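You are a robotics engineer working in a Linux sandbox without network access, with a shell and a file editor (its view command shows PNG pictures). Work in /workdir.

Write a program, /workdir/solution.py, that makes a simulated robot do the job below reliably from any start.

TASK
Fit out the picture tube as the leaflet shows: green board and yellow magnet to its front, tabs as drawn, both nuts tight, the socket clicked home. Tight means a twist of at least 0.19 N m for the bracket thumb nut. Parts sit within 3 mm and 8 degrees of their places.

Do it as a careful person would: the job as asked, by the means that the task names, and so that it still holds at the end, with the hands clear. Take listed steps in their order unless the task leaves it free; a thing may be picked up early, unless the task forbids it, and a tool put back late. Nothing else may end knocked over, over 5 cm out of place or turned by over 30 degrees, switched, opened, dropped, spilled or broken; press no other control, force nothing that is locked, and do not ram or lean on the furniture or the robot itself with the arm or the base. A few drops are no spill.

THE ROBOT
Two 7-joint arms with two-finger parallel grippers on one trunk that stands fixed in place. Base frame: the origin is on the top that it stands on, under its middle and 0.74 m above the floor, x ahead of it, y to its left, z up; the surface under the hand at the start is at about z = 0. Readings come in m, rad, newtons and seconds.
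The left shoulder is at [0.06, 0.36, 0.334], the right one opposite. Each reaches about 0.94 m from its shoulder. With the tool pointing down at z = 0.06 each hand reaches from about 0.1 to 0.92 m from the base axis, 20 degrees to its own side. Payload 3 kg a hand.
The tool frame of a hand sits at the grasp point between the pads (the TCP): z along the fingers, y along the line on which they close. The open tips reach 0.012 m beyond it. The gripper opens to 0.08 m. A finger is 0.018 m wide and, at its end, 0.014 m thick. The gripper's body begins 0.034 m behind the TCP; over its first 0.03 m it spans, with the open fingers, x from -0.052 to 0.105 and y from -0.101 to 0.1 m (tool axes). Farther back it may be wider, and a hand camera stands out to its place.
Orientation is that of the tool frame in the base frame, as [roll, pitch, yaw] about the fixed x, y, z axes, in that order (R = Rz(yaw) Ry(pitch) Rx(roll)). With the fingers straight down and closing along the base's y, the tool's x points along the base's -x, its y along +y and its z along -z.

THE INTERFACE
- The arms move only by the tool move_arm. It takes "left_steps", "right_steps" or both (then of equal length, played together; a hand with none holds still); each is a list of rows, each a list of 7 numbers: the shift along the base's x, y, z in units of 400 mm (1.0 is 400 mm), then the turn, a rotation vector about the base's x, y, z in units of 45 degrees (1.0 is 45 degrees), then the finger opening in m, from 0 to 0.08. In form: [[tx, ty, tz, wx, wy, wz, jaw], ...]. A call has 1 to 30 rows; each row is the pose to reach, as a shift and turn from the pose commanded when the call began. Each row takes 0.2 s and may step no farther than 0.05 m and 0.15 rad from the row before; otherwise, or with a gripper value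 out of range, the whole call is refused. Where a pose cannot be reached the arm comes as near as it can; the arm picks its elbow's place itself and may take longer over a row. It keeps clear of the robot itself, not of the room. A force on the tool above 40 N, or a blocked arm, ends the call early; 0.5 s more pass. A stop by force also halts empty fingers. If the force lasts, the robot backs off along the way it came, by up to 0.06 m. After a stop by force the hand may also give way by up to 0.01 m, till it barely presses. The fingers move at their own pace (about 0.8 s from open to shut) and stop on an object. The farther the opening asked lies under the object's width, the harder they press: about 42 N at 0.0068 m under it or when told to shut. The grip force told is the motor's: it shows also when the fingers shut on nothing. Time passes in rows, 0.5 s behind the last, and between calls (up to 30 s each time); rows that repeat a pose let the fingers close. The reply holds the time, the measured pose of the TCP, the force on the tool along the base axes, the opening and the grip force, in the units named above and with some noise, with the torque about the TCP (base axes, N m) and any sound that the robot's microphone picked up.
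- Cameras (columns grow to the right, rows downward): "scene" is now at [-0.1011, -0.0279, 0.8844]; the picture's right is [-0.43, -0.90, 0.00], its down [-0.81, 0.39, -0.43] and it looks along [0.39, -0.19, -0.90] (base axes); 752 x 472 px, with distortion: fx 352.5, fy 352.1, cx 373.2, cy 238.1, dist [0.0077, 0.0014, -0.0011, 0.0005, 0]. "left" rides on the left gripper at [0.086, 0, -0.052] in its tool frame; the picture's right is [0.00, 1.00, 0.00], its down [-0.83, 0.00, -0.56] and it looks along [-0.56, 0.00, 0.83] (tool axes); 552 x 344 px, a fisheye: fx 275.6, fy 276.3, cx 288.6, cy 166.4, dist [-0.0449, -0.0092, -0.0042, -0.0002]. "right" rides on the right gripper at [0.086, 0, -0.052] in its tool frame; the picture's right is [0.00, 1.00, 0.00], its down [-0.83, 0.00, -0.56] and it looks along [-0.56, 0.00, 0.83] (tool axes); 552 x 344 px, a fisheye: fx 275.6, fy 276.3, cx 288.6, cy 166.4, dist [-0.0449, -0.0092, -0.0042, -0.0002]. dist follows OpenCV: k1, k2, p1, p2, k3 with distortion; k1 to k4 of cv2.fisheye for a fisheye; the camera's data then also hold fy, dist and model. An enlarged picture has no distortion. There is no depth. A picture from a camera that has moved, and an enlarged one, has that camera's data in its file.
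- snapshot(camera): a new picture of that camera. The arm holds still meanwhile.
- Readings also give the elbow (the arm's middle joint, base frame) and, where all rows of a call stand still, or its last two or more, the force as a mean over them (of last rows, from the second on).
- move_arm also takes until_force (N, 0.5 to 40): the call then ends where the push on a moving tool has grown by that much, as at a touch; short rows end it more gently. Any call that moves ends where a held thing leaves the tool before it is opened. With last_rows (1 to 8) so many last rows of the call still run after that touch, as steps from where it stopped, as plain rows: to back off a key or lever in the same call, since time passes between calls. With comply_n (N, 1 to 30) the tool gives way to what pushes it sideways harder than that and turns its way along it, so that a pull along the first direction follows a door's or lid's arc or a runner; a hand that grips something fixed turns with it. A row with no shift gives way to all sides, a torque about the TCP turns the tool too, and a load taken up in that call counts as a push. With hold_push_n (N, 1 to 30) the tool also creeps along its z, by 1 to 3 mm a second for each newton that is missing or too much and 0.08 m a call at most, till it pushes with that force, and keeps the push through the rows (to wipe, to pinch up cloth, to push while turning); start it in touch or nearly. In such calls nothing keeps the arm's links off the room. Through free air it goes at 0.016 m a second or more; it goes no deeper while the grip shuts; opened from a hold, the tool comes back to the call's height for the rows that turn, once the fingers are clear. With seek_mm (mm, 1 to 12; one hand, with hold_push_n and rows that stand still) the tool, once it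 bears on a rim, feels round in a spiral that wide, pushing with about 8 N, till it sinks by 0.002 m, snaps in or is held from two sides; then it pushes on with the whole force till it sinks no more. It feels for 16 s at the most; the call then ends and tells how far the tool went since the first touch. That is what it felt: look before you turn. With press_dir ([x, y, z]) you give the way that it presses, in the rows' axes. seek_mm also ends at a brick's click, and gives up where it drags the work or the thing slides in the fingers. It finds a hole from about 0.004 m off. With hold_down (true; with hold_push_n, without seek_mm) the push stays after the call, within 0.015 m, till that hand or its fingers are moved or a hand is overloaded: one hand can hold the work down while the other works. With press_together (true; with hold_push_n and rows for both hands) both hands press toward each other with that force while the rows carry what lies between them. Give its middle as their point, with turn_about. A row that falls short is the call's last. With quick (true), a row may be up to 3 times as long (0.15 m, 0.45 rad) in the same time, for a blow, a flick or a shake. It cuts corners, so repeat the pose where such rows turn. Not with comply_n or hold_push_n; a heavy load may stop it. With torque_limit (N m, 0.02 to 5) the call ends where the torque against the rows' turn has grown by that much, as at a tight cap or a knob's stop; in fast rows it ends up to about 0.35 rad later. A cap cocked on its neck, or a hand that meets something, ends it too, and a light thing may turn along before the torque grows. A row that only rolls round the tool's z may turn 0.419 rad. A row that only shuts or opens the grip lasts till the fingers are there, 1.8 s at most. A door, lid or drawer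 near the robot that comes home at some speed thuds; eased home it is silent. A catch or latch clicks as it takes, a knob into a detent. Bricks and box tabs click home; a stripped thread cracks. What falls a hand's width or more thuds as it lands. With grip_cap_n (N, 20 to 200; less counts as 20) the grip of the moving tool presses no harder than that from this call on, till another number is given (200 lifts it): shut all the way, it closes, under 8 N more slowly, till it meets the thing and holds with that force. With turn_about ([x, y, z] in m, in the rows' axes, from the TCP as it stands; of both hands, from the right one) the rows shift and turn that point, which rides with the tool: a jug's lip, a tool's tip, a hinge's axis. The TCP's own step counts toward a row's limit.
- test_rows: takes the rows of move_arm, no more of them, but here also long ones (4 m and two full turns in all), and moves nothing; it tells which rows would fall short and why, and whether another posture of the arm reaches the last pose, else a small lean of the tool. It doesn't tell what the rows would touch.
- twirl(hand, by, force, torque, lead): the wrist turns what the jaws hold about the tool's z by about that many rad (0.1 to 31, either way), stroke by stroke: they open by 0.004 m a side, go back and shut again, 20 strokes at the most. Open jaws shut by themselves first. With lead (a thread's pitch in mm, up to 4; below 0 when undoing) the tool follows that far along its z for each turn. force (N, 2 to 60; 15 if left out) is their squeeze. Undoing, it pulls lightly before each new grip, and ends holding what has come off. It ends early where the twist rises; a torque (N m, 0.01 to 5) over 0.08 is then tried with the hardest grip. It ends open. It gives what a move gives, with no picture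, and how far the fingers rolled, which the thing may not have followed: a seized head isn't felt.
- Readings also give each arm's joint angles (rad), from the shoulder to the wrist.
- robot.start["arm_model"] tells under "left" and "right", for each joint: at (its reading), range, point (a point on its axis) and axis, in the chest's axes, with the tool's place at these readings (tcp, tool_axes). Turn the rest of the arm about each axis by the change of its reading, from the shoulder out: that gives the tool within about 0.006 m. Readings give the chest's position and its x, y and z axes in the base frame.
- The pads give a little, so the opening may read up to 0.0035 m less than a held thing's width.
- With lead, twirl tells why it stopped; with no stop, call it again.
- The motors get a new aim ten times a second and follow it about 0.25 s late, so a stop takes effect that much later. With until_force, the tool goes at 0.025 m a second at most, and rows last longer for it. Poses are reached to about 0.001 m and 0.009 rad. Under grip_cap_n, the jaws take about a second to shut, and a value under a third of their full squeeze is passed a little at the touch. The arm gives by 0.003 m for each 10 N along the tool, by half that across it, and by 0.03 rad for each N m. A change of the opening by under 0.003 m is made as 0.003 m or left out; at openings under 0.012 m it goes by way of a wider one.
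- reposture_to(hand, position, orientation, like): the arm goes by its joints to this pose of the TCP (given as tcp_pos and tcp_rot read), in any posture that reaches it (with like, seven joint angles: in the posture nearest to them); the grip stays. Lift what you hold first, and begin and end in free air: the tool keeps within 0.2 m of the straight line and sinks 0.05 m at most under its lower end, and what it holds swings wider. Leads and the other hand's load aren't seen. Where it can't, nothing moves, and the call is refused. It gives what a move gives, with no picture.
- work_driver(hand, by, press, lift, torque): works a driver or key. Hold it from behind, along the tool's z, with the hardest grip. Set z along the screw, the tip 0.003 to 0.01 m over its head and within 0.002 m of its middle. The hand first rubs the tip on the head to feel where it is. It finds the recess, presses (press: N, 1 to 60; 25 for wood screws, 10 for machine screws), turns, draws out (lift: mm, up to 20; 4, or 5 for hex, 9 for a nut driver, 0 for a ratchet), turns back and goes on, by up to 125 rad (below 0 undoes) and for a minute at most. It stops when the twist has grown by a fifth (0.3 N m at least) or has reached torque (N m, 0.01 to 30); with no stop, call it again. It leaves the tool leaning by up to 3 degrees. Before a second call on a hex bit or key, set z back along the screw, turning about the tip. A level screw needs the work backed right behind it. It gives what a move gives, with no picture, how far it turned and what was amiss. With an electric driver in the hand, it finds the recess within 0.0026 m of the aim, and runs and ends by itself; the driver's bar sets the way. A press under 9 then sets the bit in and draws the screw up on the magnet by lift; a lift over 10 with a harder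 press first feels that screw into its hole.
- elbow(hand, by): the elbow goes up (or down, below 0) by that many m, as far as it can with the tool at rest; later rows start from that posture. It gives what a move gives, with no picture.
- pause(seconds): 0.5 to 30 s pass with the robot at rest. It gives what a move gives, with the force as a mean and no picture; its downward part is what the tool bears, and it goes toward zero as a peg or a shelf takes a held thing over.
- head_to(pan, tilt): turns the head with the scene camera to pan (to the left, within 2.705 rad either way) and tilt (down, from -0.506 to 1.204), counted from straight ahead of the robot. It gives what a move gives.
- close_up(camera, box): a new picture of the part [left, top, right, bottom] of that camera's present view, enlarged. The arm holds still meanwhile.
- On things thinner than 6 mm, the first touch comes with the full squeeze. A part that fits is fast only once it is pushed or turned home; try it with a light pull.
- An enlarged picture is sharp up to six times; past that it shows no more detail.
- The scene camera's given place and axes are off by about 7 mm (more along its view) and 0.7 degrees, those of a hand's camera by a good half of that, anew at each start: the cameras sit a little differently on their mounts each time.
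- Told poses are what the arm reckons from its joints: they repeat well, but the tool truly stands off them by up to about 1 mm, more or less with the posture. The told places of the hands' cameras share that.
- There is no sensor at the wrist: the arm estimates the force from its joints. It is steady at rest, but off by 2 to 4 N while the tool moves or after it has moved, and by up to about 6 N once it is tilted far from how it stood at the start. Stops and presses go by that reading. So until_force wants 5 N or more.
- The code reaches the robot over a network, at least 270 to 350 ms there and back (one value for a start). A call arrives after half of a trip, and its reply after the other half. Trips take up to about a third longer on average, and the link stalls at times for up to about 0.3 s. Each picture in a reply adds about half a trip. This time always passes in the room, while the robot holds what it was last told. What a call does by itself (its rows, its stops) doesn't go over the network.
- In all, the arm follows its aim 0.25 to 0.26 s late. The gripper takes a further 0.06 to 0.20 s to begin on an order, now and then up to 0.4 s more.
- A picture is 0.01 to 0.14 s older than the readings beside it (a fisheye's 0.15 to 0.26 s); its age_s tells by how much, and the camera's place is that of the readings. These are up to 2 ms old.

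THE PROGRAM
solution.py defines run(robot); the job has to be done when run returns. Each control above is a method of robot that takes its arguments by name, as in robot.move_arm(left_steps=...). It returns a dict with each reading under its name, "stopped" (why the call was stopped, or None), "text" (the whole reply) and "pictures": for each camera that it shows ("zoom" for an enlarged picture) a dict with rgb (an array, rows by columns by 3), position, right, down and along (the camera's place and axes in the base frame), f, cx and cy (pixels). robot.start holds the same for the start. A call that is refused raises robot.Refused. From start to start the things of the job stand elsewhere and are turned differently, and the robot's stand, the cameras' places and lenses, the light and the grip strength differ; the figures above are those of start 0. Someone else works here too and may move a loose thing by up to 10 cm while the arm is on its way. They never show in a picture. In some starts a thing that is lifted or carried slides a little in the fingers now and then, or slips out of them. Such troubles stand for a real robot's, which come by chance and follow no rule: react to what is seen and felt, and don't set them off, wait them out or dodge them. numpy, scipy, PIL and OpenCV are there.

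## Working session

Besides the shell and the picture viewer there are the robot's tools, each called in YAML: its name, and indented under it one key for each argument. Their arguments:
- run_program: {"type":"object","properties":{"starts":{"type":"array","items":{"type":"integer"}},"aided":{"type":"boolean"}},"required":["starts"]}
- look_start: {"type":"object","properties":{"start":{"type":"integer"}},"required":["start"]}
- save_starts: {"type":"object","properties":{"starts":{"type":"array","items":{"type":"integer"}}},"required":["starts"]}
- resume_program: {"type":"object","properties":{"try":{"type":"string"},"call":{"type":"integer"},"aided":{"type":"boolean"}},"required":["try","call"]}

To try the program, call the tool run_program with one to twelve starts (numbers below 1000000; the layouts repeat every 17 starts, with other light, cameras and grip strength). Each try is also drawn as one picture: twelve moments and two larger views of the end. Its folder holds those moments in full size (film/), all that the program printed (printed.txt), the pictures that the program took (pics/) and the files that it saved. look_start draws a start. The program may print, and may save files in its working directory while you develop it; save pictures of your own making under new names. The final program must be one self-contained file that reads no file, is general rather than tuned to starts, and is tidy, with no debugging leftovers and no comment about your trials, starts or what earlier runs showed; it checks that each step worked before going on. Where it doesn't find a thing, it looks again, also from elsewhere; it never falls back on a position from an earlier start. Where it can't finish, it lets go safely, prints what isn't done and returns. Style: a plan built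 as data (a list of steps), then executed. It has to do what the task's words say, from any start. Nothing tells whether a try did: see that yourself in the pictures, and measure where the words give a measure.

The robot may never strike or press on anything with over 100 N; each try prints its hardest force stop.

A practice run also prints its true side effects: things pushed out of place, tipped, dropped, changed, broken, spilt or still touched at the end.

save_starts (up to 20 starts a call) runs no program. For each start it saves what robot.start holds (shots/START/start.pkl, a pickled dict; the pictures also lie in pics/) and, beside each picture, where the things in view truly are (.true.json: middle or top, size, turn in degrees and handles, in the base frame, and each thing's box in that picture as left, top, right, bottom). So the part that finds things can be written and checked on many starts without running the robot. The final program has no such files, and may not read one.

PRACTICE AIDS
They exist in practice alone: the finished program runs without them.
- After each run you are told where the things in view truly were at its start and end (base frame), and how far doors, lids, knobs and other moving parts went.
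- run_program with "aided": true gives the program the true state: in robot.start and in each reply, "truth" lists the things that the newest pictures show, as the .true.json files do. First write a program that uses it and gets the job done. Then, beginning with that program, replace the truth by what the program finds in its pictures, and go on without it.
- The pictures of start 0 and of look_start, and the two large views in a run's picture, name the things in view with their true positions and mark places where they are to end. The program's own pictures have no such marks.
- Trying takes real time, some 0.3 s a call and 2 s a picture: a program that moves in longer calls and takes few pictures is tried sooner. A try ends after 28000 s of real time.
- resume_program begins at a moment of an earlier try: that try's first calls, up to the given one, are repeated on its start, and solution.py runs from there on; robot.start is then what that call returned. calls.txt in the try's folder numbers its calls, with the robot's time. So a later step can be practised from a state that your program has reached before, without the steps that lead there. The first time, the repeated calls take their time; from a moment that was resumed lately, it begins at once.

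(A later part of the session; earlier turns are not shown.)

```bash
cd /workdir; cat src/i_job.py src/y_plan.py
```

```text
# ---------------------------------------------------------------- the job

WALL = Block((1.24, -.3), 0, (.5, 1.5), 1.5)
UNSEEN = Block((.64, -.3), 0, (.5, 1.5), Relief.CEILING)    # where things may stand, before the bench is known
LEFT_REST = np.array([.40, .38, .40])
SURVEY_HEIGHT = .35
LOOKOUTS = [(.30, -.70, 180, 38), (.36, -.58, 180, 15), (.30, -.45, 180, 38), (.36, -.33, 180, 15),
            (.30, -.20, 180, 38), (.36, -.08, 180, 15), (.30, .05, 180, 38)]        # x, y, the camera's side, lean
OVERLOOKS = [(.56, -.10, 0, 0), (.56, -.35, 0, 0), (.56, -.60, 0, 0), (.22, -.94, 180, 30)]     # to see behind things
TILE = (158, 0, 418, 260)                                   # the part of the picture that the fingers leave free
SEEN, SURE = 0.47, 0.55                                     # the share of edges that tells a part: close, from afar
KIT = .48                                                   # the tube's own parts lie within this distance of it
STROKE, TURNING_HEIGHT, TURNING_JAW = 1.56, .135, .034
SNUG, TIGHT = 0.25, 0.31                                    # N m as read: the task's 0.19, and the wrist's own drag
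BEAR_DOWN = 14                                              # N
GIVE = 0.1 * MM                                             # how far the hand yields for each newton sideways


class Job:
    """What is known of the bench, and the things that the robot can do on it."""

    def __init__(self, robot):
        self.robot, self.arm = robot, Arm(robot)
        self.eye, self.grips = Eye(self.arm), Grips(self.arm)
        self.bench = self.tube = self.relief = None
        self.tiles, self.wholes, self.rounds = [], [], 0    # the last pictures of the bench
        self.things, self.rests, self.strangers = None, [], []
        self.fitted = []                                    # the seats that have their part
        self.held = self.tool = None                        # the part in the hand, and the tool's pose in its frame

    # ------------------------------------------------------------ getting to know the bench

    def clear_left_hand(self):
        """Lift both hands over everything on the bench, and take the left one out of the way."""
        start = np.array(self.robot.start["left_tcp_pos"])
        way = [start, np.maximum(start, (-1, -1, LEFT_REST[2])), LEFT_REST]
        rows = [p for a, b in zip(way, way[1:]) for p in np.linspace(a, b, int(np.linalg.norm(b - a) / .045) + 2)[1:]]
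        reply = self.robot.move_arm(left_steps=[[*map(float, (p - start) / 0.4), 0, 0, 0, 0.08] for p in rows])
        if np.linalg.norm(reply["left_tcp_pos"] - LEFT_REST) > .05:
            raise Failed("the left hand didn't get there")
        if self.arm.T[2, 3] < SURVEY_HEIGHT - .02:
            self.arm.glide(at_height(self.arm.T, SURVEY_HEIGHT))

    def furnish(self, without=None):
        """Tell the arm what stands in the room."""
        room = [WALL, UNSEEN]
        if self.relief:
            room = [WALL, self.relief, *self.rests, *tube_obstacles(self.tube)]
            room += [o for s in self.fitted if s is not without for o in s.part.obstacles(s.pose(self.tube))]
            room += [o for t in self.things or [] if t is not without for o in t.part.obstacles(t.T)]
        self.arm.space.room = room

    def look_round(self):
        """Take pictures of the whole bench from above, each time from somewhat other places."""
        aside, turn = [(0, 0), (.05, 12), (-.05, -12)][self.rounds % 3]
        self.rounds, self.tiles, self.wholes = self.rounds + 1, [], []
        self.furnish()
        if self.arm.jaw < .08:
            self.arm.set_jaw(.08)
        for k, (x, y, side, lean) in enumerate(LOOKOUTS + OVERLOOKS):
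            try:
                self.arm.reach([tool_pose((x, y + aside, SURVEY_HEIGHT), (side + turn) * DEG, lean * DEG)])
            except NoWay:
                continue
            self.wholes.append(self.eye.whole())
            if k < len(LOOKOUTS):
                self.tiles.append(self.eye.cut(TILE))
        if not self.tiles:
            raise NoWay("the arm can't look at the bench")
        self.bench = bench_chroma(self.tiles)

    def map_bench(self):
        """Work out what stands on the bench, besides the robot, the tube and its parts."""
        self.relief = Relief(self.wholes + self.tiles, self.bench)
        foot = self.arm.kin.shoulder[:2]
        self.relief.leave_out([Pillar(foot - (x, 0), .095, 0) for x in (.005, .04, .08)] + [Pillar((0, 0), .05, 0)], .012)
        self.relief.leave_out([*tube_obstacles(self.tube), *self.rests], .015)
        self.relief.leave_out([o for t in self.things or [] for o in t.part.obstacles(t.T)], .015)
        self.furnish()

    def locate_tube(self):
        self.look_round()
        self.tube = find_tube(self.tiles, self.bench)
        if self.tube is None:
            raise Failed("the tube wasn't seen")
        self.map_bench()

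    def calibrate(self):
        """Find how the camera sits on the hand, from pictures of the tube from three sides."""
        cap, views = apply(self.tube, UP * CAP_TOP), []
        toward = azimuth_of(self.arm.kin.shoulder - cap) + self.arm.space.random.uniform(-5, 5) * DEG
        self.eye.mount = np.eye(4)
        for side, lean, distance in [(-60, 35, .15), (0, 45, .12), (60, 35, .15)]:
            self.arm.reach([self.eye.tool_to_see(cap, toward + side * DEG, lean * DEG, distance)])
            views.append(self.eye.zoom(np.vstack([apply(self.tube, STAND[:, 0]), cap]), .02))
        slack = (.01, .01, 0, 0, 0, .05) + 3 * (.004,) + 3 * (.006,)
        T, _ = fit_edges(views, STAND, self.tube, slack, .008)
        pins = [find_pins(view, T, .005) for view in views]
        if any(p is None for p in pins):
            raise Failed("the tube's pins weren't seen")
        marks = [(UP * PIN_TOP, view.project(p)) for view, p in zip(views, pins)]
        for view in views:
            view.T = view.told
        T, share = fit_edges(views, STAND, T, slack, .008, marks)
        if share < 0.4:
            raise Failed("the pictures of the tube don't agree")
        self.tube, self.eye.mount = T, np.linalg.inv(views[0].told) @ views[0].T
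        for view in self.tiles + self.wholes:
            view.T = view.told @ self.eye.mount

    def take_stock(self):
        """Find the parts that are still to be fitted, in the last pictures of the bench or else in new ones."""
        if not self.tiles:
            self.look_round()
            T = find_tube(self.tiles, self.bench)
            if T is not None and not np.allclose(T[:2, [0, 3]], self.tube[:2, [0, 3]], atol=(.04, .005)):
                self.tube = T
        wanted = [seat.part for seat in SEATS if seat not in self.fitted]
        taken, self.things = tube_obstacles(self.tube)[:1], []
        found = [(score, part, T) for part in dict.fromkeys(wanted) for score, T in find_parts(self.tiles, self.bench, part)]
        for score, part, T in sorted(found, key=lambda f: -f[0]):
            place = T[:3, 3] * (1, 1, 0)
            others = taken + [o for p, o in self.strangers if p is part]
            if (part in wanted and score > SURE and np.linalg.norm(place - self.tube[:3, 3]) < KIT
                    and nearest(others, place[None, None])[0] > 0):
                wanted.remove(part)
                self.things.append(Thing(part, T))
                taken += part.obstacles(T)
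                if T[2, 3] > 0 and not self.rests:
                    self.rests = [Block(place, azimuth_of(T[:3, 0]), REST_HALF, REST_TOP)]
        self.map_bench()
        self.tiles = []
        return wanted

    def locate_parts(self):
        missing = self.take_stock()
        if missing and self.rounds < 3:
            raise Failed("not seen: " + ", ".join(part.name for part in missing))

    # ------------------------------------------------------------ measuring

    def gauge_tube(self):
        """Measure the tube anew from where the hand is: its turn by the stand, its place by the pins."""
        view = self.eye.zoom(apply(self.tube, STAND[:, 0]), .015)
        T, share = fit_edges([view], STAND, self.tube, (.004, .004, .001, 0, 0, .03), .005)
        T = T if share > 0.15 else self.tube
        pins = find_pins(self.eye.zoom(apply(T, CAP[:, 0] + UP * CAP_TOP), .012), T, .008)
        if pins is None:
            self.things = None
            raise Failed("the tube's pins weren't seen")
        self.tube = level(pins * (1, 1, 0), azimuth_of(T[:3, 0]))

    def visit_tube(self):
        """Go over the tube and measure it anew."""
        if self.things is None:
            self.take_stock()
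        self.furnish()
        for _ in self.viewpoints(apply(self.tube, UP * CAP_TOP), .15):
            return self.gauge_tube()
        raise NoWay("the arm can't look at the tube")

    def gauge_hold(self):
        """Measure how the part sits in the hand."""
        part, T = self.held, self.arm.T @ np.linalg.inv(self.tool)
        view, edges = self.eye.zoom(apply(T, part.outline()), .012), part.edges()
        turn = .08 if part.symmetry else 0
        firm, loose = (.002, .002, .001, .005, .005, turn), (.002, .002, .004, .1, .1, turn)
        best, share = fit_edges([view], edges, T, loose if part is BRACKET else firm, 2 * MM)
        starts = [T, best]
        if share < 0.6:
            across = self.arm.T[:3, 1]
            for drop in (0, .004, .008):
                starts += [turned_like(part, S, T) for _, S in sightings(view, self.bench, part, T[:3, 3] - UP * drop, .012, 2)]
            starts += [pose(self.arm.T[:3, 3], across * tilt * DEG) @ pose(-self.arm.T[:3, 3]) @ T for tilt in (-20, -10, 10, 20)]
        other, more = max([fit_edges([view], edges, S, loose, 2 * MM) for S in starts], key=lambda fit: fit[1])
        if more > share + 0.17:
            best, share = other, more
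        if share < 0.4:
            raise Failed(f"the {part.name} doesn't sit in the hand as it should")
        self.tool = np.linalg.inv(best) @ self.arm.T

    def holds(self):
        return abs(self.arm.width - 2 * self.held.radius) < .005 and self.arm.squeeze > 1.5

    def check_hold(self):
        if not self.holds():
            raise Failed(f"the {self.held.name} isn't in the hand")

    # ------------------------------------------------------------ moving parts

    def viewpoints(self, point, distance):
        """Take the camera to one side of a point after another, as far as the arm gets there."""
        toward = azimuth_of(self.arm.kin.shoulder - point)
        for side in (0, 50, -50, 100, -100):
            try:
                self.arm.reach([self.eye.tool_to_see(point, toward + side * DEG, 35 * DEG, distance)])
            except NoWay:
                continue
            yield True

    def look_at(self, thing):
        """A part's pose, from a close look at where it was: from here, and if need be from elsewhere."""
        part, share, T = thing.part, 0, None
        for _ in chain([None], islice(self.viewpoints(thing.T[:3, 3], .22), 2)):
            view = self.eye.zoom(apply(thing.T, part.outline()), .016)
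            share, T = max([(share, T)] + sightings(view, self.bench, part, thing.T[:3, 3], .014), key=lambda s: s[0])
            if share > SEEN:
                return T
        self.things = None
        if share > 0.25:
            self.strangers.append((part, Pillar(T[:3, 3], .004, 1)))
        raise Failed(f"the {part.name} isn't where it was")

    def pick(self, thing, choice):
        """Look at a part from close by, take it and lift it."""
        arm, part, tool = self.arm, thing.part, choice.grip.tool_on(thing.part)
        hover = [shifted(choice.start @ tool, UP * HOVER * t) for t in (1, .5)]
        self.furnish()
        arm.set_jaw(choice.grip.opening(part))
        arm.reach(hover)
        T = self.look_at(thing)
        if not np.allclose(arm.T, hover[0], atol=.03):
            arm.reach(hover)
        thing.T = T = turned_like(part, at_height(T, thing.T[2, 3]), choice.start)
        self.furnish(without=thing)
        if np.linalg.norm(turn_between(T, choice.start)) > 15 * DEG or not self.grips.take(part, T, choice.grip):
            raise Failed(f"the {part.name} lies otherwise than it seemed")
        arm.glide(shifted(T @ tool, UP * (part.height + .012)))
        arm.lower(T @ tool, until_force=10)
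        if arm.T[2, 3] - (T @ tool)[2, 3] > .003:
            self.things = None
            raise Bumped(f"the hand met something beside the {part.name}")
        arm.shut(part.squeeze)
        centred = shifted(T, arm.T[:3, 1] * (arm.T[:3, 1] @ (arm.T - T)[:3, 3]))
        self.held, self.tool = part, np.linalg.inv(centred) @ arm.T
        self.things = [t for t in self.things if t is not thing]
        self.check_hold()
        arm.load = apply(np.linalg.inv(self.tool), part.outline())
        arm.nudge(UP * HOVER)
        self.check_hold()

    def release(self):
        self.arm.set_jaw(self.held.opening())
        self.held = self.arm.load = None

    def free_spots(self, count=3):
        """Places on the bench with much room round them, where the arm works easily."""
        grid = plane(np.array([.3, -.3, 0]), .4, .02).reshape(-1, 3)
        radius = np.linalg.norm(grid[:, :2] - self.arm.kin.shoulder[:2], axis=1)
        grid = grid[(radius > .28) & (radius < .5) & (grid[:, 0] > .15)]
        room = nearest(self.arm.space.room, grid[:, None], within=.12) - 0.1 * np.linalg.norm(grid - self.tube[:3, 3], axis=1)
        spots = []
        for spot in grid[np.argsort(-room)]:
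            if len(spots) < count and all(np.linalg.norm(spot - other) > .08 for other in spots):
                spots.append(spot)
        return spots

    def places_for(self, thing):
        """Poses to which a part may be moved: the bracket stays on its rest, where it has one."""
        if thing.T[2, 3] > 0:
            rest = level((*self.rests[0].centre, REST_TOP), azimuth_of(thing.T[:3, 0]))
            return [rest @ level((along, 0, 0), turn * DEG) for turn in (0, 15, -15, 30, -30, 45, -45)
                    for along in (0, -.02, .02)]
        return [level(spot, turn * DEG) for spot in [thing.T[:3, 3], *self.free_spots()] for turn in range(0, 360, 30)]

    def lay_down(self, T=None):
        """Set the held part on the bench: at T, or else wherever there is room."""
        arm, part = self.arm, self.held
        self.furnish()
        if T is None:
            places = [level(spot, turn * DEG) for spot in self.free_spots() for turn in range(0, 360, 30)]
            T = max(places, key=lambda T: self.grips.at_bench(T @ self.tool, part.opening()))
        arm.reach([shifted(T @ self.tool, UP * HOVER * t) for t in (1, .5)])
        self.check_hold()
        arm.nudge(-UP * HOVER / 2)
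        arm.lower(shifted(T @ self.tool, -UP * MM), until_force=8)
        self.release()
        arm.nudge(UP * HOVER)
        if self.things is not None:
            self.things.append(Thing(part, T))

    def ways(self, seat, thing):
        """The best way to fit a part as it lies and, where that is hard, the best way to move it first."""
        self.furnish(without=thing)
        fits = self.grips.for_tube(seat, self.tube, thing.T[2, 3])
        direct = self.grips.direct(thing.part, thing.T, fits)
        if not fits or direct.score > min(.05, 0.5 * fits[0].score):
            return direct, Choice()
        return direct, self.grips.by_way_of(thing.part, thing.T, fits, self.places_for(thing))

    def fetch(self, seat):
        """Take a part in a grip that can fit it, if need be after moving it to a better place; gives its goal."""
        part = seat.part
        if not any(t.part is part for t in self.things or []):
            self.take_stock()
        for moves in range(3):
            ways = [(*self.ways(seat, thing), thing) for thing in self.things if thing.part is part]
            if not ways:
                raise Failed(f"the {part.name} wasn't seen")
            direct, detour, thing = max(ways, key=lambda way: max(way[0].score, 0.3 * way[1].score))
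            if direct.score > (0 if moves else 0.6 * detour.score):
                self.pick(thing, direct)
                return direct.goal
            if not detour.score:
                break
            self.pick(thing, detour)
            self.lay_down(detour.goal)
        raise NoWay(f"the arm can't take the {part.name}")

    # ------------------------------------------------------------ fitting

    def underside(self):
        return (self.arm.T @ np.linalg.inv(self.tool))[2, 3]

    def thread(self, seat, goal, miss):
        """Measure the held part against the tube and lower it to its seat; tells whether it got there."""
        arm, part = self.arm, self.held
        self.gauge_hold()
        self.gauge_tube()
        goal = shifted(turned_like(part, seat.pose(self.tube), goal), miss[0] * heading(azimuth_of(arm.T[:3, 0])) + miss[1] * arm.T[:3, 1])
        self.furnish()
        if not self.grips.score(self.grips.way_in(seat, goal, self.tool, self.tube), 2 * part.radius + .008):
            raise NoWay(f"the {part.name} can't be fitted as it sits in the hand")
        low = THREAD_START if part is NUT else lowest(seat, self.tool)
        arm.glide(at_height(goal, CARRY + .002) @ self.tool)
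        for height in (*seat.gates, low - (0 if low > seat.height and part is not NUT else .004)):
            arm.lower(at_height(goal, height) @ self.tool, until_force=8)
            self.check_hold()
            if arm.stopped:
                break
        return self.underside() < low + .003

    def click_home(self):
        """Press the socket till it clicks, and try it with a light pull."""
        for push in (12, 20, 28):
            self.arm.lower(shifted(self.arm.T, -UP * .016), step=MM, until_force=push)
            self.arm.glide(shifted(self.arm.T, UP * .009), step=MM, until_force=7)
            if self.arm.stopped and self.underside() < SEATS[-1].height + .003:
                return self.arm.lower(shifted(self.arm.T, -UP * .008), step=MM, until_force=8)
        raise Failed("the socket didn't click home")

    def fit(self, seat):
        """Fetch a part, put it on the tube, and see that it sits as it should."""
        arm, part = self.arm, seat.part
        if seat not in self.fitted:
            goal = self.fetch(seat)
            self.furnish()
            arm.reach(self.grips.way_in(seat, goal, self.tool, self.tube))
            for miss in [(0, 0), (0, 0), (.7, 0), (-.7, 0), (0, .7), (0, -.7)]:
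                self.check_hold()
                if self.thread(seat, goal, np.array(miss) * MM):
                    break
                arm.nudge(UP * (CARRY + .002 - self.underside()))
                arm.glide(beside(part, goal, self.tool, self.tube) @ self.tool)
            else:
                raise Failed(f"the {part.name} doesn't go on")
            if part is SOCKET:
                self.click_home()
            rise = CARRY + .01 - self.underside()
            self.release()
            self.fitted.append(seat)
            arm.nudge(UP * rise)
        self.inspect(seat)

    def sight(self, seat, heights):
        """Where a picture shows a part on the tube, at about one of `heights`: its pose, or None."""
        part, T = seat.part, seat.pose(self.tube)
        view = self.eye.zoom(apply(at_height(T, heights[0]), part.outline()), .012)
        slack = (.001, .001, .003, 0, 0, .1 if part.symmetry else 0)
        T, share = max([fit_edges([view], part.edges(), at_height(T, z), slack, 2 * MM) for z in heights],
                       key=lambda fit: fit[1])
        return T if share > 0.35 else None

    def inspect(self, seat):
        """See that a part sits where it belongs: from where the hand is, and if need be from elsewhere."""
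        height = THREAD_START if seat.part is NUT else seat.height
        self.furnish()
        for elsewhere in chain([False], self.viewpoints(at_height(seat.pose(self.tube), height)[:3, 3], .17)):
            if elsewhere:
                self.gauge_tube()
            T = self.sight(seat, [height])
            if T is not None and abs(T[2, 3] - height) < .003 and abs(turn_between(seat.pose(self.tube), T)[2]) < 6 * DEG:
                return
        raise Failed(f"the {seat.part.name} doesn't sit as it should")

    def sight_nut(self, seat):
        """Where the nut between the open fingers is."""
        nut = self.sight(seat, np.linspace(seat.height, THREAD_START, 5))
        if nut is None:
            raise Failed("the nut isn't on its stud")
        return nut[:3, 3]

    def tighten(self, seat):
        """Come to a nut from the side, run it down, and turn it till it has stood a twist of TIGHT three times."""
        self.visit_tube()
        arm, centre = self.arm, at_height(seat.pose(self.tube), TURNING_HEIGHT)[:3, 3]
        outward = azimuth_of(centre - self.tube[:3, 3])
        start, way = outward + STROKE / 2, [tool_pose(centre + heading(outward) * d, outward) for d in (.05, .025, 0)]
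        self.furnish(without=seat)
        arm.set_jaw(NUT.opening())
        arm.reach(way + [tool_pose(centre, outward + t * STROKE) for t in (.25, .5, .25, 0, -.25, -.5)])
        try:
            arm.glide(way[-1], step=.01, until_force=8)
            if arm.stopped:
                raise Bumped("the hand met something beside the nut")
            arm.glide(tool_pose((*self.sight_nut(seat)[:2], TURNING_HEIGHT), start))
            arm.set_jaw(TURNING_JAW)
            for _ in range(15):
                resisted = self.turn_nut(start, spare=2, torque_limit=SNUG)
                if self.sight_nut(seat)[2] < seat.height + (.0015 if resisted else .0005):
                    break
            stops = (self.turn_nut(start, torque_limit=TIGHT, hold_push_n=BEAR_DOWN) for _ in range(16))
            if len(list(islice(filter(None, stops), 3))) < 3 or self.sight_nut(seat)[2] > seat.height + .0015:
                raise Failed("the nut doesn't come down tight")
        finally:
            arm.set_jaw(NUT.opening())
            arm.glide(tool_pose(arm.T[:3, 3], outward))
            arm.glide(way[0], step=.015)

    def turn_nut(self, start, spare=0, **options):
        """Turn the nut by a stroke and come back open to the azimuth `start`; tells whether the twist stopped that.

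        If it didn't, `spare` more strokes follow. The hand yields to side forces, as the tube stands loose.
        Bearing down on the nut lets the pads carry more twist before they slip.
        """
        arm, still, bearing = self.arm, np.zeros(3), "hold_push_n" in options

        def give(jaw):
            before = arm.force
            arm.play([(still, still, jaw)] * 3)
            return (arm.force - before) * (GIVE, GIVE, 0)

        def rows(shift, begin, end, jaw):
            return [(shift, -UP * (begin + (end - begin) * t), jaw) for t in (0, .25, .5, .75, 1, 1)]

        shift = give(0)
        if abs(arm.width - 2 * NUT.radius) > .004:
            raise Failed("the nut isn't between the fingers")
        arm.play(4 * bearing * [(shift, still, 0)] + rows(shift, 0, STROKE, 0), **options)
        resisted = "torque" in (arm.stopped or "")
        shift = give(TURNING_JAW) * (0 if bearing else -1) + UP * (TURNING_HEIGHT - arm.T[2, 3])
        back = wrap(azimuth_of(arm.T[:3, 0]) - start)
        more = rows(shift, back, back + STROKE, 0) + rows(shift, back + STROKE, back, TURNING_JAW)
        arm.play(rows(shift, 0, back, TURNING_JAW) + (0 if resisted else spare) * more)
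        if abs(arm.T[2, 3] - TURNING_HEIGHT) > MM:
            arm.glide(at_height(arm.T, TURNING_HEIGHT))
        return resisted

    # ------------------------------------------------------------ after trouble, and at the end

    def back_off(self):
        """Get the hand empty and clear of everything."""
        arm = self.arm
        if self.held and not self.holds():
            self.release()
            self.things = None
        near_tube = self.tube is not None and np.linalg.norm(arm.T[:2, 3] - self.tube[:2, 3]) < .1
        rise = (CARRY + .035 if near_tube else HOVER + .02) - arm.T[2, 3]
        if rise > 0:
            arm.nudge(UP * rise, until_force=15)
        if self.held:
            self.lay_down()

    def withdraw(self):
        self.furnish()
        self.arm.reach([tool_pose((*self.arm.T[:2, 3], SURVEY_HEIGHT), azimuth_of(self.arm.T[:3, 0]), 30 * DEG)])

# ---------------------------------------------------------------- the plan

TAB = 47.5 * DEG                    # from the tube's front to each centring ring's tab, as the leaflet draws them
NUTS = [Seat(NUT, .113, post=post, gates=(STUD_TOP + .004,)) for post in (1, -1)]
SEATS = [Seat(CUSHION, .068), Seat(YOKE, .076), Seat(BRACKET, .108, 90 * DEG, gates=(.168, STUD_TOP + .004)), *NUTS,
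         Seat(RED, .113, -TAB), Seat(BLUE, .121, TAB), Seat(MAGNET, .129), Seat(TRAP, .143),
         Seat(SOCKET, .164, gates=(PIN_TOP + .003,))]

PLAN = [("take the left hand out of the way", Job.clear_left_hand),
        ("find the tube", Job.locate_tube),
        ("calibrate the hand's camera", Job.calibrate),
        ("find the parts", Job.locate_parts),
        *[(f"fit the {seat.part.name}", Job.fit, seat) for seat in SEATS[:5]],
        *[("tighten a bracket thumb nut", Job.tighten, seat) for seat in NUTS],
        *[(f"fit the {seat.part.name}", Job.fit, seat) for seat in SEATS[5:]],
        ("take the hand clear", Job.withdraw)]
ATTEMPTS = 5


def attempt(job, name, action, *arguments):
    """Do one step; after trouble, get clear and try again. Tells whether it worked."""
    for tried in range(ATTEMPTS):
        try:
            if tried:
                job.back_off()
            action(job, *arguments)
            return True
        except (Failed, job.robot.Refused) as trouble:
            print(f"{name}: {trouble}")
    return False


def run(robot):
    job = Job(robot)
    for k, step in enumerate(PLAN):
        if not attempt(job, *step):
            attempt(job, "let go", Job.back_off)
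            print("Not done: " + "; ".join(name for name, *_ in PLAN[k:]))
            return
    print("The picture tube is fitted out.")
```

```bash
cd /workdir; ls dev; cat dev/trace.py dev/log.py dev/mkres.py dev/lg.sh dev/stock.py dev/vis.py; cat dev/e2.py; cat dev/v14.py
```

```text
aik.py
base0.py
cal.pkl
common.py
e1.py
e2.py
first4.py
kin.py
l1.py
lg.sh
log.py
mk.sh
mkres.py
mont.py
n1.py
proto.py
r1.py
r2.py
r3.py
r4.py
rect.py
res.py
shapes.py
stock.py
stock_17.pkl
stock_18.pkl
stock_19.pkl
stock_20.pkl
stock_21.pkl
stock_22.pkl
stock_23.pkl
stock_24.pkl
stock_25.pkl
stock_26.pkl
stock_27.pkl
stock_28.pkl
stock_29.pkl
stock_30.pkl
stock_33.pkl
t1.py
t10.py
t11.py
t12.py
t13.py
t2.py
t3.py
t4.py
t5.py
t6.py
t7.py
t8.py
t9.py
trace.py
v1.py
v10.py
v11.py
v12.py
v12b.py
v13.py
v14.py
v2.py
v3.py
v4.py
v5.py
v6.py
v7.py
v8.py
v9.py
vis.py
vm.py
w1.py
w2.py
w3.py
w4.py
w5.py
w6.py
w7.py
w8.py

# ---------------------------------------------------------------- development trace
import sys, traceback, functools
META=[]; JOB=[]
def _tr(name,near=None):
    L=JOB[0].robot; c=[t for k,t in L.truth.items() if t['name']==name]
    if near is not None: c.sort(key=lambda t:np.linalg.norm(np.subtract(t['centre'],near)))
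    return c[0] if c else None
def _fmt(T): return '(%.1f %.1f %.1f) az %.1f tilt %.1f'%(*(T[:3,3]*1000),azimuth_of(T[:3,0])/DEG,np.arccos(min(1,T[2,2]))/DEG)
def _short(a):
    if isinstance(a,Seat): return a.part.name+str(a.post or '')
    if isinstance(a,Thing): return a.part.name+_fmt(a.T)
    if isinstance(a,Choice): return 'score %.3f side %.0f lean %.0f slide %.3f'%(a.score,a.grip.side/DEG,a.grip.lean/DEG,a.grip.slide)
    if isinstance(a,np.ndarray): return _fmt(a) if a.shape==(4,4) else str(a)
    return str(a)[:60]
def _wrap(name):
    f=getattr(Job,name)
    def g(s,*a,**k):
        log(name,*map(_short,a)); t=time.process_time()
        r=f(s,*a,**k)
        if name in('gauge_tube','calibrate','locate_tube'):
            tr=_tr('picture tube'); log('  -> tube',_fmt(s.tube),'truth',tr and (tr['centre'],tr['yaw']))
        if name=='gauge_hold':
            T=s.arm.T@np.linalg.inv(s.tool); tr=_tr(s.held.name,T[:3,3]); log('  -> held',_fmt(T),'truth',tr and (tr['centre'],tr['yaw'],tr['tilt']))
        if name=='sight':
            tr=_tr(a[0].part.name,a[0].pose(s.tube)[:3,3]); log('  -> seen',r is not None and _fmt(r),'truth',tr and (tr['centre'],tr['yaw'],tr['tilt']))
        if name=='take_stock':
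            for th in s.things:
                tr=_tr(th.part.name,th.T[:3,3]); log('  ->',_short(th),'truth',tr and (tr['centre'],tr['yaw']))
            pickle.dump(dict(things=[(t.part.name,t.T) for t in s.things],rests=[(r.centre,np.arctan2(r.sin,r.cos)) for r in s.rests],heights=s.relief.heights,tube=s.tube,mount=s.eye.mount,truth=s.robot.truth),open('stock%d.pkl'%s.rounds,'wb'))
        if name in('take_stock','fetch','locate_tube'): log('  cpu %.0f s'%(time.process_time()-t))
        return r
    setattr(Job,name,g)
for _n in [n for n,f in vars(Job).items() if callable(f) and n not in('__init__','viewpoints','furnish','underside','check_hold','holds') and not isinstance(f,staticmethod)]: _wrap(_n)
PLAN=[(n,getattr(Job,f.__name__),*a) for n,f,*a in PLAN]
_fit=fit_edges
def fit_edges(*a,**k):
    r=_fit(*a,**k); who=sys._getframe(1).f_code.co_name
    if who not in('sightings','find_tube'): log('     fit',who,'share %.2f'%r[1],_fmt(r[0]))
    return r
_sight=sightings
def sightings(view,bench,part,centre,reach,keep=4):
    r=_sight(view,bench,part,centre,reach,keep)
    if reach<.1: log('     sightings',part.name,['%.2f %s'%(s,_fmt(T)) for s,T in r[:2]])
    return r
for _n in('whole','cut'):
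    def _mk(f):
        def g(s,*a):
            v=f(s,*a); J=JOB[0]; fr=sys._getframe(1)
            while fr.f_code.co_name in('zoom','g','<listcomp>'): fr=fr.f_back
            META.append(dict(n=J.robot.n+1,who=fr.f_code.co_name,T=J.arm.T,tool=J.tool,held=J.held and J.held.name,tube=J.tube,mount=s.mount,bench=J.bench,width=J.arm.width,fitted=len(J.fitted),truth=dict(J.robot.truth)))
            return v
        return g
    setattr(Eye,_n,_mk(getattr(Eye,_n)))
_print=print
def print(*a): log('PRINT',*a); _print(*a)
_init=Job.__init__
def _new(s,robot): JOB.append(s); _init(s,robot)
Job.__init__=_new
_attempt=attempt
def attempt(job,name,*a):
    k=[i for i,s in enumerate(PLAN) if s[0]==name and tuple(s[1:])==a]
    if k and job.relief:
        pickle.dump(dict(things=[(t.part.name,t.T) for t in job.things or []],rests=[(r.centre,np.arctan2(r.sin,r.cos)) for r in job.rests],heights=job.relief.heights.astype(np.float16),tube=job.tube,mount=job.eye.mount,bench=job.bench,fitted=len(job.fitted),jaw=job.arm.jaw,call=job.robot.n,truth=job.robot.truth),open('state_%d.pkl'%k[0],'wb'))
        log('STEP',k[0],name,'call',job.robot.n)
    return _attempt(job,name,*a)
_run=run
def run(robot):
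    try: _run(Logged(robot))
    except Exception: _print(traceback.format_exc()[-900:]); log(traceback.format_exc())
    pickle.dump(META,open('meta.pkl','wb'))

# ---------------------------------------------------------------- development log
import pickle, time
np.set_printoptions(precision=4, suppress=True, linewidth=220)
import builtins
LOG=open('log.txt','w')
def log(*a,**k): builtins.print(*a,file=LOG,flush=True)
class Logged:
    def __init__(s, robot):
        s.r=robot; s.start=robot.start; s.Refused=robot.Refused; s.n=0; s.truth={}; s.tag=''; s.shots=[]; s.learn(robot.start)
    def learn(s,o):
        for t in o.get('truth') or []:
            k=t['name']
            if k=='bracket thumb nut':
                old=[q for q in s.truth if q.startswith(k)]
                near=[q for q in old if np.linalg.norm(np.subtract(s.truth[q]['centre'],t['centre']))<0.02]
                k=near[0] if near else k+str(len(old))
            s.truth[k]=t
    def __getattr__(s,name):
        f=getattr(s.r,name)
        def call(**kw):
            t=time.time()
            try: o=f(**kw)
            except s.Refused as e:
                log('   REFUSED',name,str(e)[:200],np.round(kw.get('like',[]),2).tolist()); raise
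            s.n+=1; s.learn(o)
            extra=[l for l in o['text'].split('\n') if not l.startswith(('left','right_','chest','head','time','right joints allow')) and 'of its own' not in l]
            if name in('snapshot','close_up'): log('   #%d %s %s'%(s.n,name,s.tag),flush=True)
            elif 'right_tcp_pos' in o:
                log('   #%d %s t=%.0f (%.1f) p=%s w=%.4f g=%.0f F=%s Tz=%s'%(s.n,name[:6],o['time_s'],time.time()-t,o['right_tcp_pos'],o['right_width'],o['right_gripper_force'],o['right_contact_force'],o['right_ft_torque'][2]),*(['q=%s'%np.round(o['right_joint angles'],2).tolist()] if name=='reposture_to' else []),(o['stopped'] or '')[:110],*[e[:110] for e in extra if e!=o['stopped'] and 'stops so far' not in e],flush=True)
            return o
        return call
# mkres.py run step [last step] -> dev/res.py
import sys,pickle,base64,zlib,os,glob
run,k=sys.argv[1],int(sys.argv[2]); last=int(sys.argv[3]) if len(sys.argv)>3 else 99
f='/workdir/runs/%s/state_%d.pkl'%(run,k)
if os.path.exists(f): S=pickle.load(open(f,'rb'))
else:
    S=pickle.load(open('/workdir/runs/%s/stock1.pkl'%run,'rb')); M=pickle.load(open('/workdir/runs/%s/meta.pkl'%run,'rb')); n=k-4 if k<9 else 5 if k<11 else k-6
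    m=[m for m in M if m['fitted']==n][0]; S.update(tube=m['tube'],bench=m['bench'],fitted=n,jaw=.04,call='?')
    done=['rubber cushion ring','deflection yoke','yoke bracket','bracket thumb nut','bracket thumb nut','red centring ring','blue centring ring','focus magnet','ion trap'][:n]
    S['things']=[t for t in S['things'] if t[0] not in done]
S.pop('truth',None); print('call',S['call'])
open('/workdir/dev/res.py','w').write('''
import base64,zlib
_S=pickle.loads(zlib.decompress(base64.b64decode(%r)))
_P={p.name:p for p in (CUSHION,YOKE,BRACKET,NUT,RED,BLUE,MAGNET,TRAP,SOCKET)}
_new2=Job.__init__
def _res(J,robot):
    st=robot.start=dict(robot.start); st['arm_model']=_AM; st['pictures']={'right':robot.snapshot(camera='right')['pictures']['right']}; robot.n=0
    _new2(J,robot); S=_S; J.tube=S['tube']; J.eye.mount=S['mount']; J.bench=S['bench']; J.fitted=SEATS[:S['fitted']]; J.arm.jaw=S['jaw']; J.rounds=1
    J.things=[Thing(_P[k],T) for k,T in S['things']]; J.rests=[Block(c,a,REST_HALF,REST_TOP) for c,a in S['rests']]
    R=J.relief=Relief.__new__(Relief); R.heights=S['heights'].astype(float); R.field=None
    xs,ys,R.zs=(np.arange(a,b,R.STEP) for a,b in zip(R.LOW,R.HIGH)); R.floor=np.stack(np.meshgrid(xs,ys,[0],indexing='ij'),-1)[:,:,0]
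    R.centre,R.radius,R.top=(R.LOW+R.HIGH)[:2]/2,1,R.CEILING+.02
Job.__init__=_res
_AM=%r
_att=attempt
def attempt(job,name,*a):
    k=[i for i,s in enumerate(PLAN) if s[0]==name and tuple(s[1:])==a]
    return True if k and not %d<=k[0]<=%d else _att(job,name,*a)
'''%(base64.b64encode(zlib.compress(pickle.dumps(S))).decode(),pickle.load(open('/workdir/shots/1/start.pkl','rb'))['arm_model'],k,last))
#!/bin/bash
# lg.sh run from-pattern lines
grep -v "repost\|snapshot\|close_up" runs/$1/log.txt | sed 's/ q=\[.*\]//; s/move_a //' | cut -c1-${4:-170} | grep -m1 -A$3 -- "$2"
exec(open('/workdir/dev/vis.py').read())
def rundir(n,pat='03[12]'): return glob.glob('/workdir/runs/%s_start%d'%(pat,n))[0]
def stocked(n):
    run=rundir(n); J=Job(Fake(n%17)); S=load(sorted(glob.glob(run+'/stock*.pkl'))[-1]); J.tube=S['tube']; J.eye.mount=S['mount']
    J.things=[Thing(PARTS[k],T) for k,T in S['things']]; J.rests=[Block(c,a,REST_HALF,REST_TOP) for c,a in S['rests']]
    R=J.relief=Relief.__new__(Relief); R.heights=S['heights']; R.field=None
    xs,ys,R.zs=(np.arange(a,b,R.STEP) for a,b in zip(R.LOW,R.HIGH)); R.floor=np.stack(np.meshgrid(xs,ys,[0],indexing='ij'),-1)[:,:,0]
    R.centre,R.radius,R.top=(R.LOW+R.HIGH)[:2]/2,1,R.CEILING+.02
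    J.truth=S['truth']; J.run=run
    return J
def pic(run,m,mount=None):
    f=glob.glob(run+'/pics/%03d_*.json'%m['n']); f=[g for g in f if 'true' not in g][0]; d=json.load(open(f)); d['rgb']=np.array(Image.open(f[:-4]+'png').convert('RGB'))
    return View(d,m['mount'] if mount is None else mount)
def mapim(J,k=4):
    R=J.relief; im=cv2.applyColorMap(np.uint8(np.clip(R.heights/0.29*255,0,255)),cv2.COLORMAP_TURBO)[...,::-1]*(R.heights[...,None]>0)
    J.furnish()
    for o in J.arm.space.room[2:]+J.arm.space.body[:3]+J.arm.space.body[4:]: im[o.distance(R.floor-UP)<0]=200
    return cv2.resize(im[::-1,::-1][:,40:-20].copy(),None,fx=k,fy=k,interpolation=cv2.INTER_NEAREST)
def why(J,tools,jaw):
    S=J.arm.space; hand=hand_points(jaw); full=S.room; out=[]; S.room=[]; base=S.hand_gaps(np.array(tools),hand)[0].min()
    for o in full:
        S.room=[o]; g=S.hand_gaps(np.array(tools),hand)[0].min()
        if g<0.008 and g<base-1e-6: out.append('%s@%s %.1f'%(type(o).__name__,np.round(o.centre,2),g*1000))
    S.room=full; own=S.hand_gaps(np.array(tools),hand)[1].min()
    arm=[]
    for T in tools:
        q=J.arm.kin.postures(T)
        if not len(q): arm.append('unreach'); continue
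        r,o=S.arm_gaps(q); m=J.arm.kin.margin(q); sc=np.min([(r-.006)*7,(o-SELF_GAP)*11,m],0); k=sc.argmax(); arm.append('r%.0f o%.0f m%.2f'%(r[k]*1000,o[k]*1000,m[k]))
    return 'own %.0f | %s | %s'%(own*1000,'; '.join(out),'; '.join(arm))
def soft(J,tools,jaw):
    S=J.arm.space; r,o,_=S.hand_gaps(np.array(tools),hand_points(jaw)); sc=min((r.min()-.0015)*25,(o.min()-SELF_GAP)*11)
    if sc<-.25: return sc
    for T in tools:
        q=J.arm.kin.postures(T)
        if not len(q): return -1
        r,o=S.arm_gaps(q); sc=min(sc,np.min([(r-.006)*7,(o-SELF_GAP)*11,J.arm.kin.margin(q)],0).max())
    return sc
def upto(n,name,near):
    J=stocked(n); th=min([t for t in J.things if name in t.part.name],key=lambda t:np.linalg.norm(t.T[:2,3]-near))
    k=[s.part for s in SEATS].index(th.part)+(th.part is NUT); J.fitted=SEATS[:k]; J.things=[t for t in J.things if t.part not in [s.part for s in J.fitted]]; J.furnish(without=th)
    return J,th
def metas(run):
    M=load(run+'/meta.pkl'); F=sorted([f for f in glob.glob(run+'/pics/*.png') if not os.path.basename(f).startswith('000_')],key=lambda f:int(os.path.basename(f).split('_')[0]))
    assert len(F)==len(M),(len(F),len(M))
    for m,f in zip(M,F): m['n']=int(os.path.basename(f).split('_')[0]); m['file']=f
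    return M
exec(open('/workdir/dev/common.py').read())
from PIL import Image
RUNS=sorted(glob.glob('/workdir/runs/029_start*')+glob.glob('/workdir/runs/030_start*'),key=lambda r:int(r.split('start')[1]))
RUNS=[r for r in RUNS if os.path.exists(r+'/truth.pkl')]
def tile(ims,cols,out='/workdir/pics/a.png'):
    h=max(i.shape[0] for i in ims); w=max(i.shape[1] for i in ims); rows=(len(ims)+cols-1)//cols
    W=np.zeros((rows*h,cols*w,3),np.uint8)
    for k,i in enumerate(ims):
        i=np.clip(i,0,255)
        if i.ndim==2: i=np.dstack([i]*3)
        W[k//cols*h:k//cols*h+i.shape[0],k%cols*w:k%cols*w+i.shape[1]]=i
    Image.fromarray(W).save(out)
def rectify(v,T,half,n=540,grid=0.005,gamma=1):
    g=plane(np.zeros(3),half,2*half/n)[:n,:n]; im=sample(v.rgb,v.project(apply(T,g)))[::-1].copy()
    im=255*(im/255)**gamma
    if grid:
        o=im.copy(); c=np.ceil(n/2)
        for k in range(-int(half/grid),int(half/grid)+1):
            i=int(round(k*grid*n/2/half+c)); col=(255,255,0) if k==0 else (0,255,255)
            cv2.line(o,(i,0),(i,n),col,1); cv2.line(o,(0,n-1-i),(n,n-1-i),col,1)
        im=0.8*im+0.2*o
    return im
def overlay(v,edges,T,size=420,crop=1.25,text='',gamma=0.8):
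    p=apply(T,edges[:,0]); u=v.project(p); s=v.T[:3,3]-p; ok=(s*(edges[:,2]@T[:3,:3].T)).sum(1)>0.1*np.linalg.norm(s,axis=1)
    c=(u.min(0)+u.max(0))/2; h=(u.max(0)-u.min(0)).max()/2*crop; k=size/2/h
    im=cv2.warpAffine(v.rgb,np.array([[k,0,size/2-k*c[0]],[0,k,size/2-k*c[1]]]),(size,size),flags=cv2.INTER_CUBIC)
    im=(255*(np.clip(im,0,255)/255)**gamma).astype(np.uint8)
    for q in ((u[ok]-c)*k+size/2): cv2.circle(im,tuple(np.rint(q*16).astype(int)),12,(0,255,255),-1,cv2.LINE_AA,4)
    cv2.putText(im,text,(3,14),0,0.45,(255,255,0),1)
    return im

def _yaw(J,seat):
    J.eye.whole(); t=_tr('bracket thumb nut',seat.pose(J.tube)[:3,3]); return t['yaw'],t['centre'][2],_tr('picture tube')['yaw']
def _exp(J,seat):
    J.visit_tube()
    arm, centre = J.arm, at_height(seat.pose(J.tube), TURNING_HEIGHT)[:3, 3]
    outward = azimuth_of(centre - J.tube[:3, 3])
    start, way = outward + STROKE / 2, [tool_pose(centre + heading(outward) * d, outward) for d in (.05, .025, 0)]
    J.furnish(without=seat); arm.set_jaw(NUT.opening())
    arm.reach(way + [tool_pose(centre, outward + t * STROKE) for t in (.25, .5, .25, 0, -.25, -.5)])
    arm.glide(way[-1], step=.01, until_force=8)
    arm.glide(tool_pose((*J.sight_nut(seat)[:2], TURNING_HEIGHT), start))
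    arm.set_jaw(TURNING_JAW); Z=np.zeros(3)
    for _ in range(15):
        r=J.turn_nut(start,spare=2,torque_limit=SNUG); z=J.sight_nut(seat)[2]
        if z<seat.height+(.0015 if r else .0005): break
    for _ in range(2): J.turn_nut(start)
    y=_yaw(J,seat); y0=y[0]-y[2]
    def stroke(h,jaw,P,ang,n=3,pos=False):
        arm.set_jaw(TURNING_JAW); xy=arm.T[:2,3].copy()
        arm.glide(tool_pose((*xy,h),outward+ang/2))
        if abs(arm.T[2,3]-h)>.001: arm.glide(tool_pose((*xy,h),outward+ang/2))
        arm.set_jaw(jaw); o={}; s=Z
        if pos:
            for _ in range(3): arm.play([(-UP*np.clip((P-arm.force[2])*.0003,0,.006),Z,jaw)]*3)
        elif P: o=dict(hold_push_n=P)
        arm.play([(s,Z,jaw)]*(6 if o else 1)+[(s,-UP*ang*t,jaw) for t in np.r_[np.arange(1,n+1)/n,1]],**o); f,z,d=arm.force[2],arm.T[2,3],np.linalg.norm(arm.T[:2,3]-xy)
        if jaw or pos: arm.glide(shifted(arm.T,UP*(.012 if pos else .003)))
        arm.set_jaw(TURNING_JAW); y=_yaw(J,seat)
        return '%d(f%.0f z%.1f d%.1f)'%(wrap(y0-y[0]+y[2],360),f,z*1000-100,d*1000)
    A=[(.135,0,0,.6,3),(.135,0,14,.6,3),(.135,0,20,.6,3),(.135,0,20,.6,10),(.140,.020,30,.6,3),(.140,.023,30,.6,3),(.140,.021,35,.6,3,True)]
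    B=[(.135,0,0,.6,10),(.129,0,0,.6,3),(.129,0,10,.6,3),(.129,0,15,.6,3),(.129,0,15,.6,10),(.129,0,20,.6,3),(.129,0,26,.6,3),(.128,0,22,.6,3,True)]
    for m in (A if seat.post==1 else B):
        _print(m,*[stroke(*m) for _ in range(3)],'tube',_tr('picture tube')['yaw'])
    arm.glide(at_height(arm.T,TURNING_HEIGHT)); arm.set_jaw(NUT.opening()); arm.glide(tool_pose(arm.T[:3, 3], outward)); arm.glide(way[0], step=.015)
PLAN=[(s[0],_exp,*s[2:]) if 'tighten' in s[0] else s for s in PLAN]
exec(open('/workdir/dev/stock.py').read())
E={}
for run in sorted(glob.glob('/workdir/runs/042_start*')+glob.glob('/workdir/runs/034_start*')):
    for m in metas(run):
        if m['who']=='gauge_hold': part=PARTS[m['held']]
        elif m['who']=='sight': part=SEATS[m['fitted']-1].part
        else: continue
        if not part.nose: continue
        t=m['truth'][part.name]; T=part_pose(t); T[2,3]=t['centre'][2]-part.height/2; v=pic(run,m); ed=part.edges()
        T,_=fit_edges([v],ed,T,(.002,.002,.002,0,0,0),.002)
        for off in (-7,0,5):
            S=T@level((0,0,0),off*DEG); sl=(.002,.002,.001,.005,.005,.08)
            a=fit_edges([v],ed,S,sl,.002)[0]
            b=max([fit_edges([v],ed,a@level((0,0,0),d*DEG),sl,.0015) for d in (-12,-8,-4,0,4,8,12)],key=lambda f:f[1])[0]
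            c=turn_to_nose([v],m['bench'],part,a)[0]; d=fit_edges([v],ed,c,sl,.0015)[0]
            E.setdefault((part.name,m['who']),[]).append([turn_between(T,X)[2]/DEG for X in (a,b,c,d)])
for k,e in E.items():
    e=np.array(e); print(k,len(e),'rms',np.sqrt((e**2).mean(0)),'max',abs(e).max(0))
```

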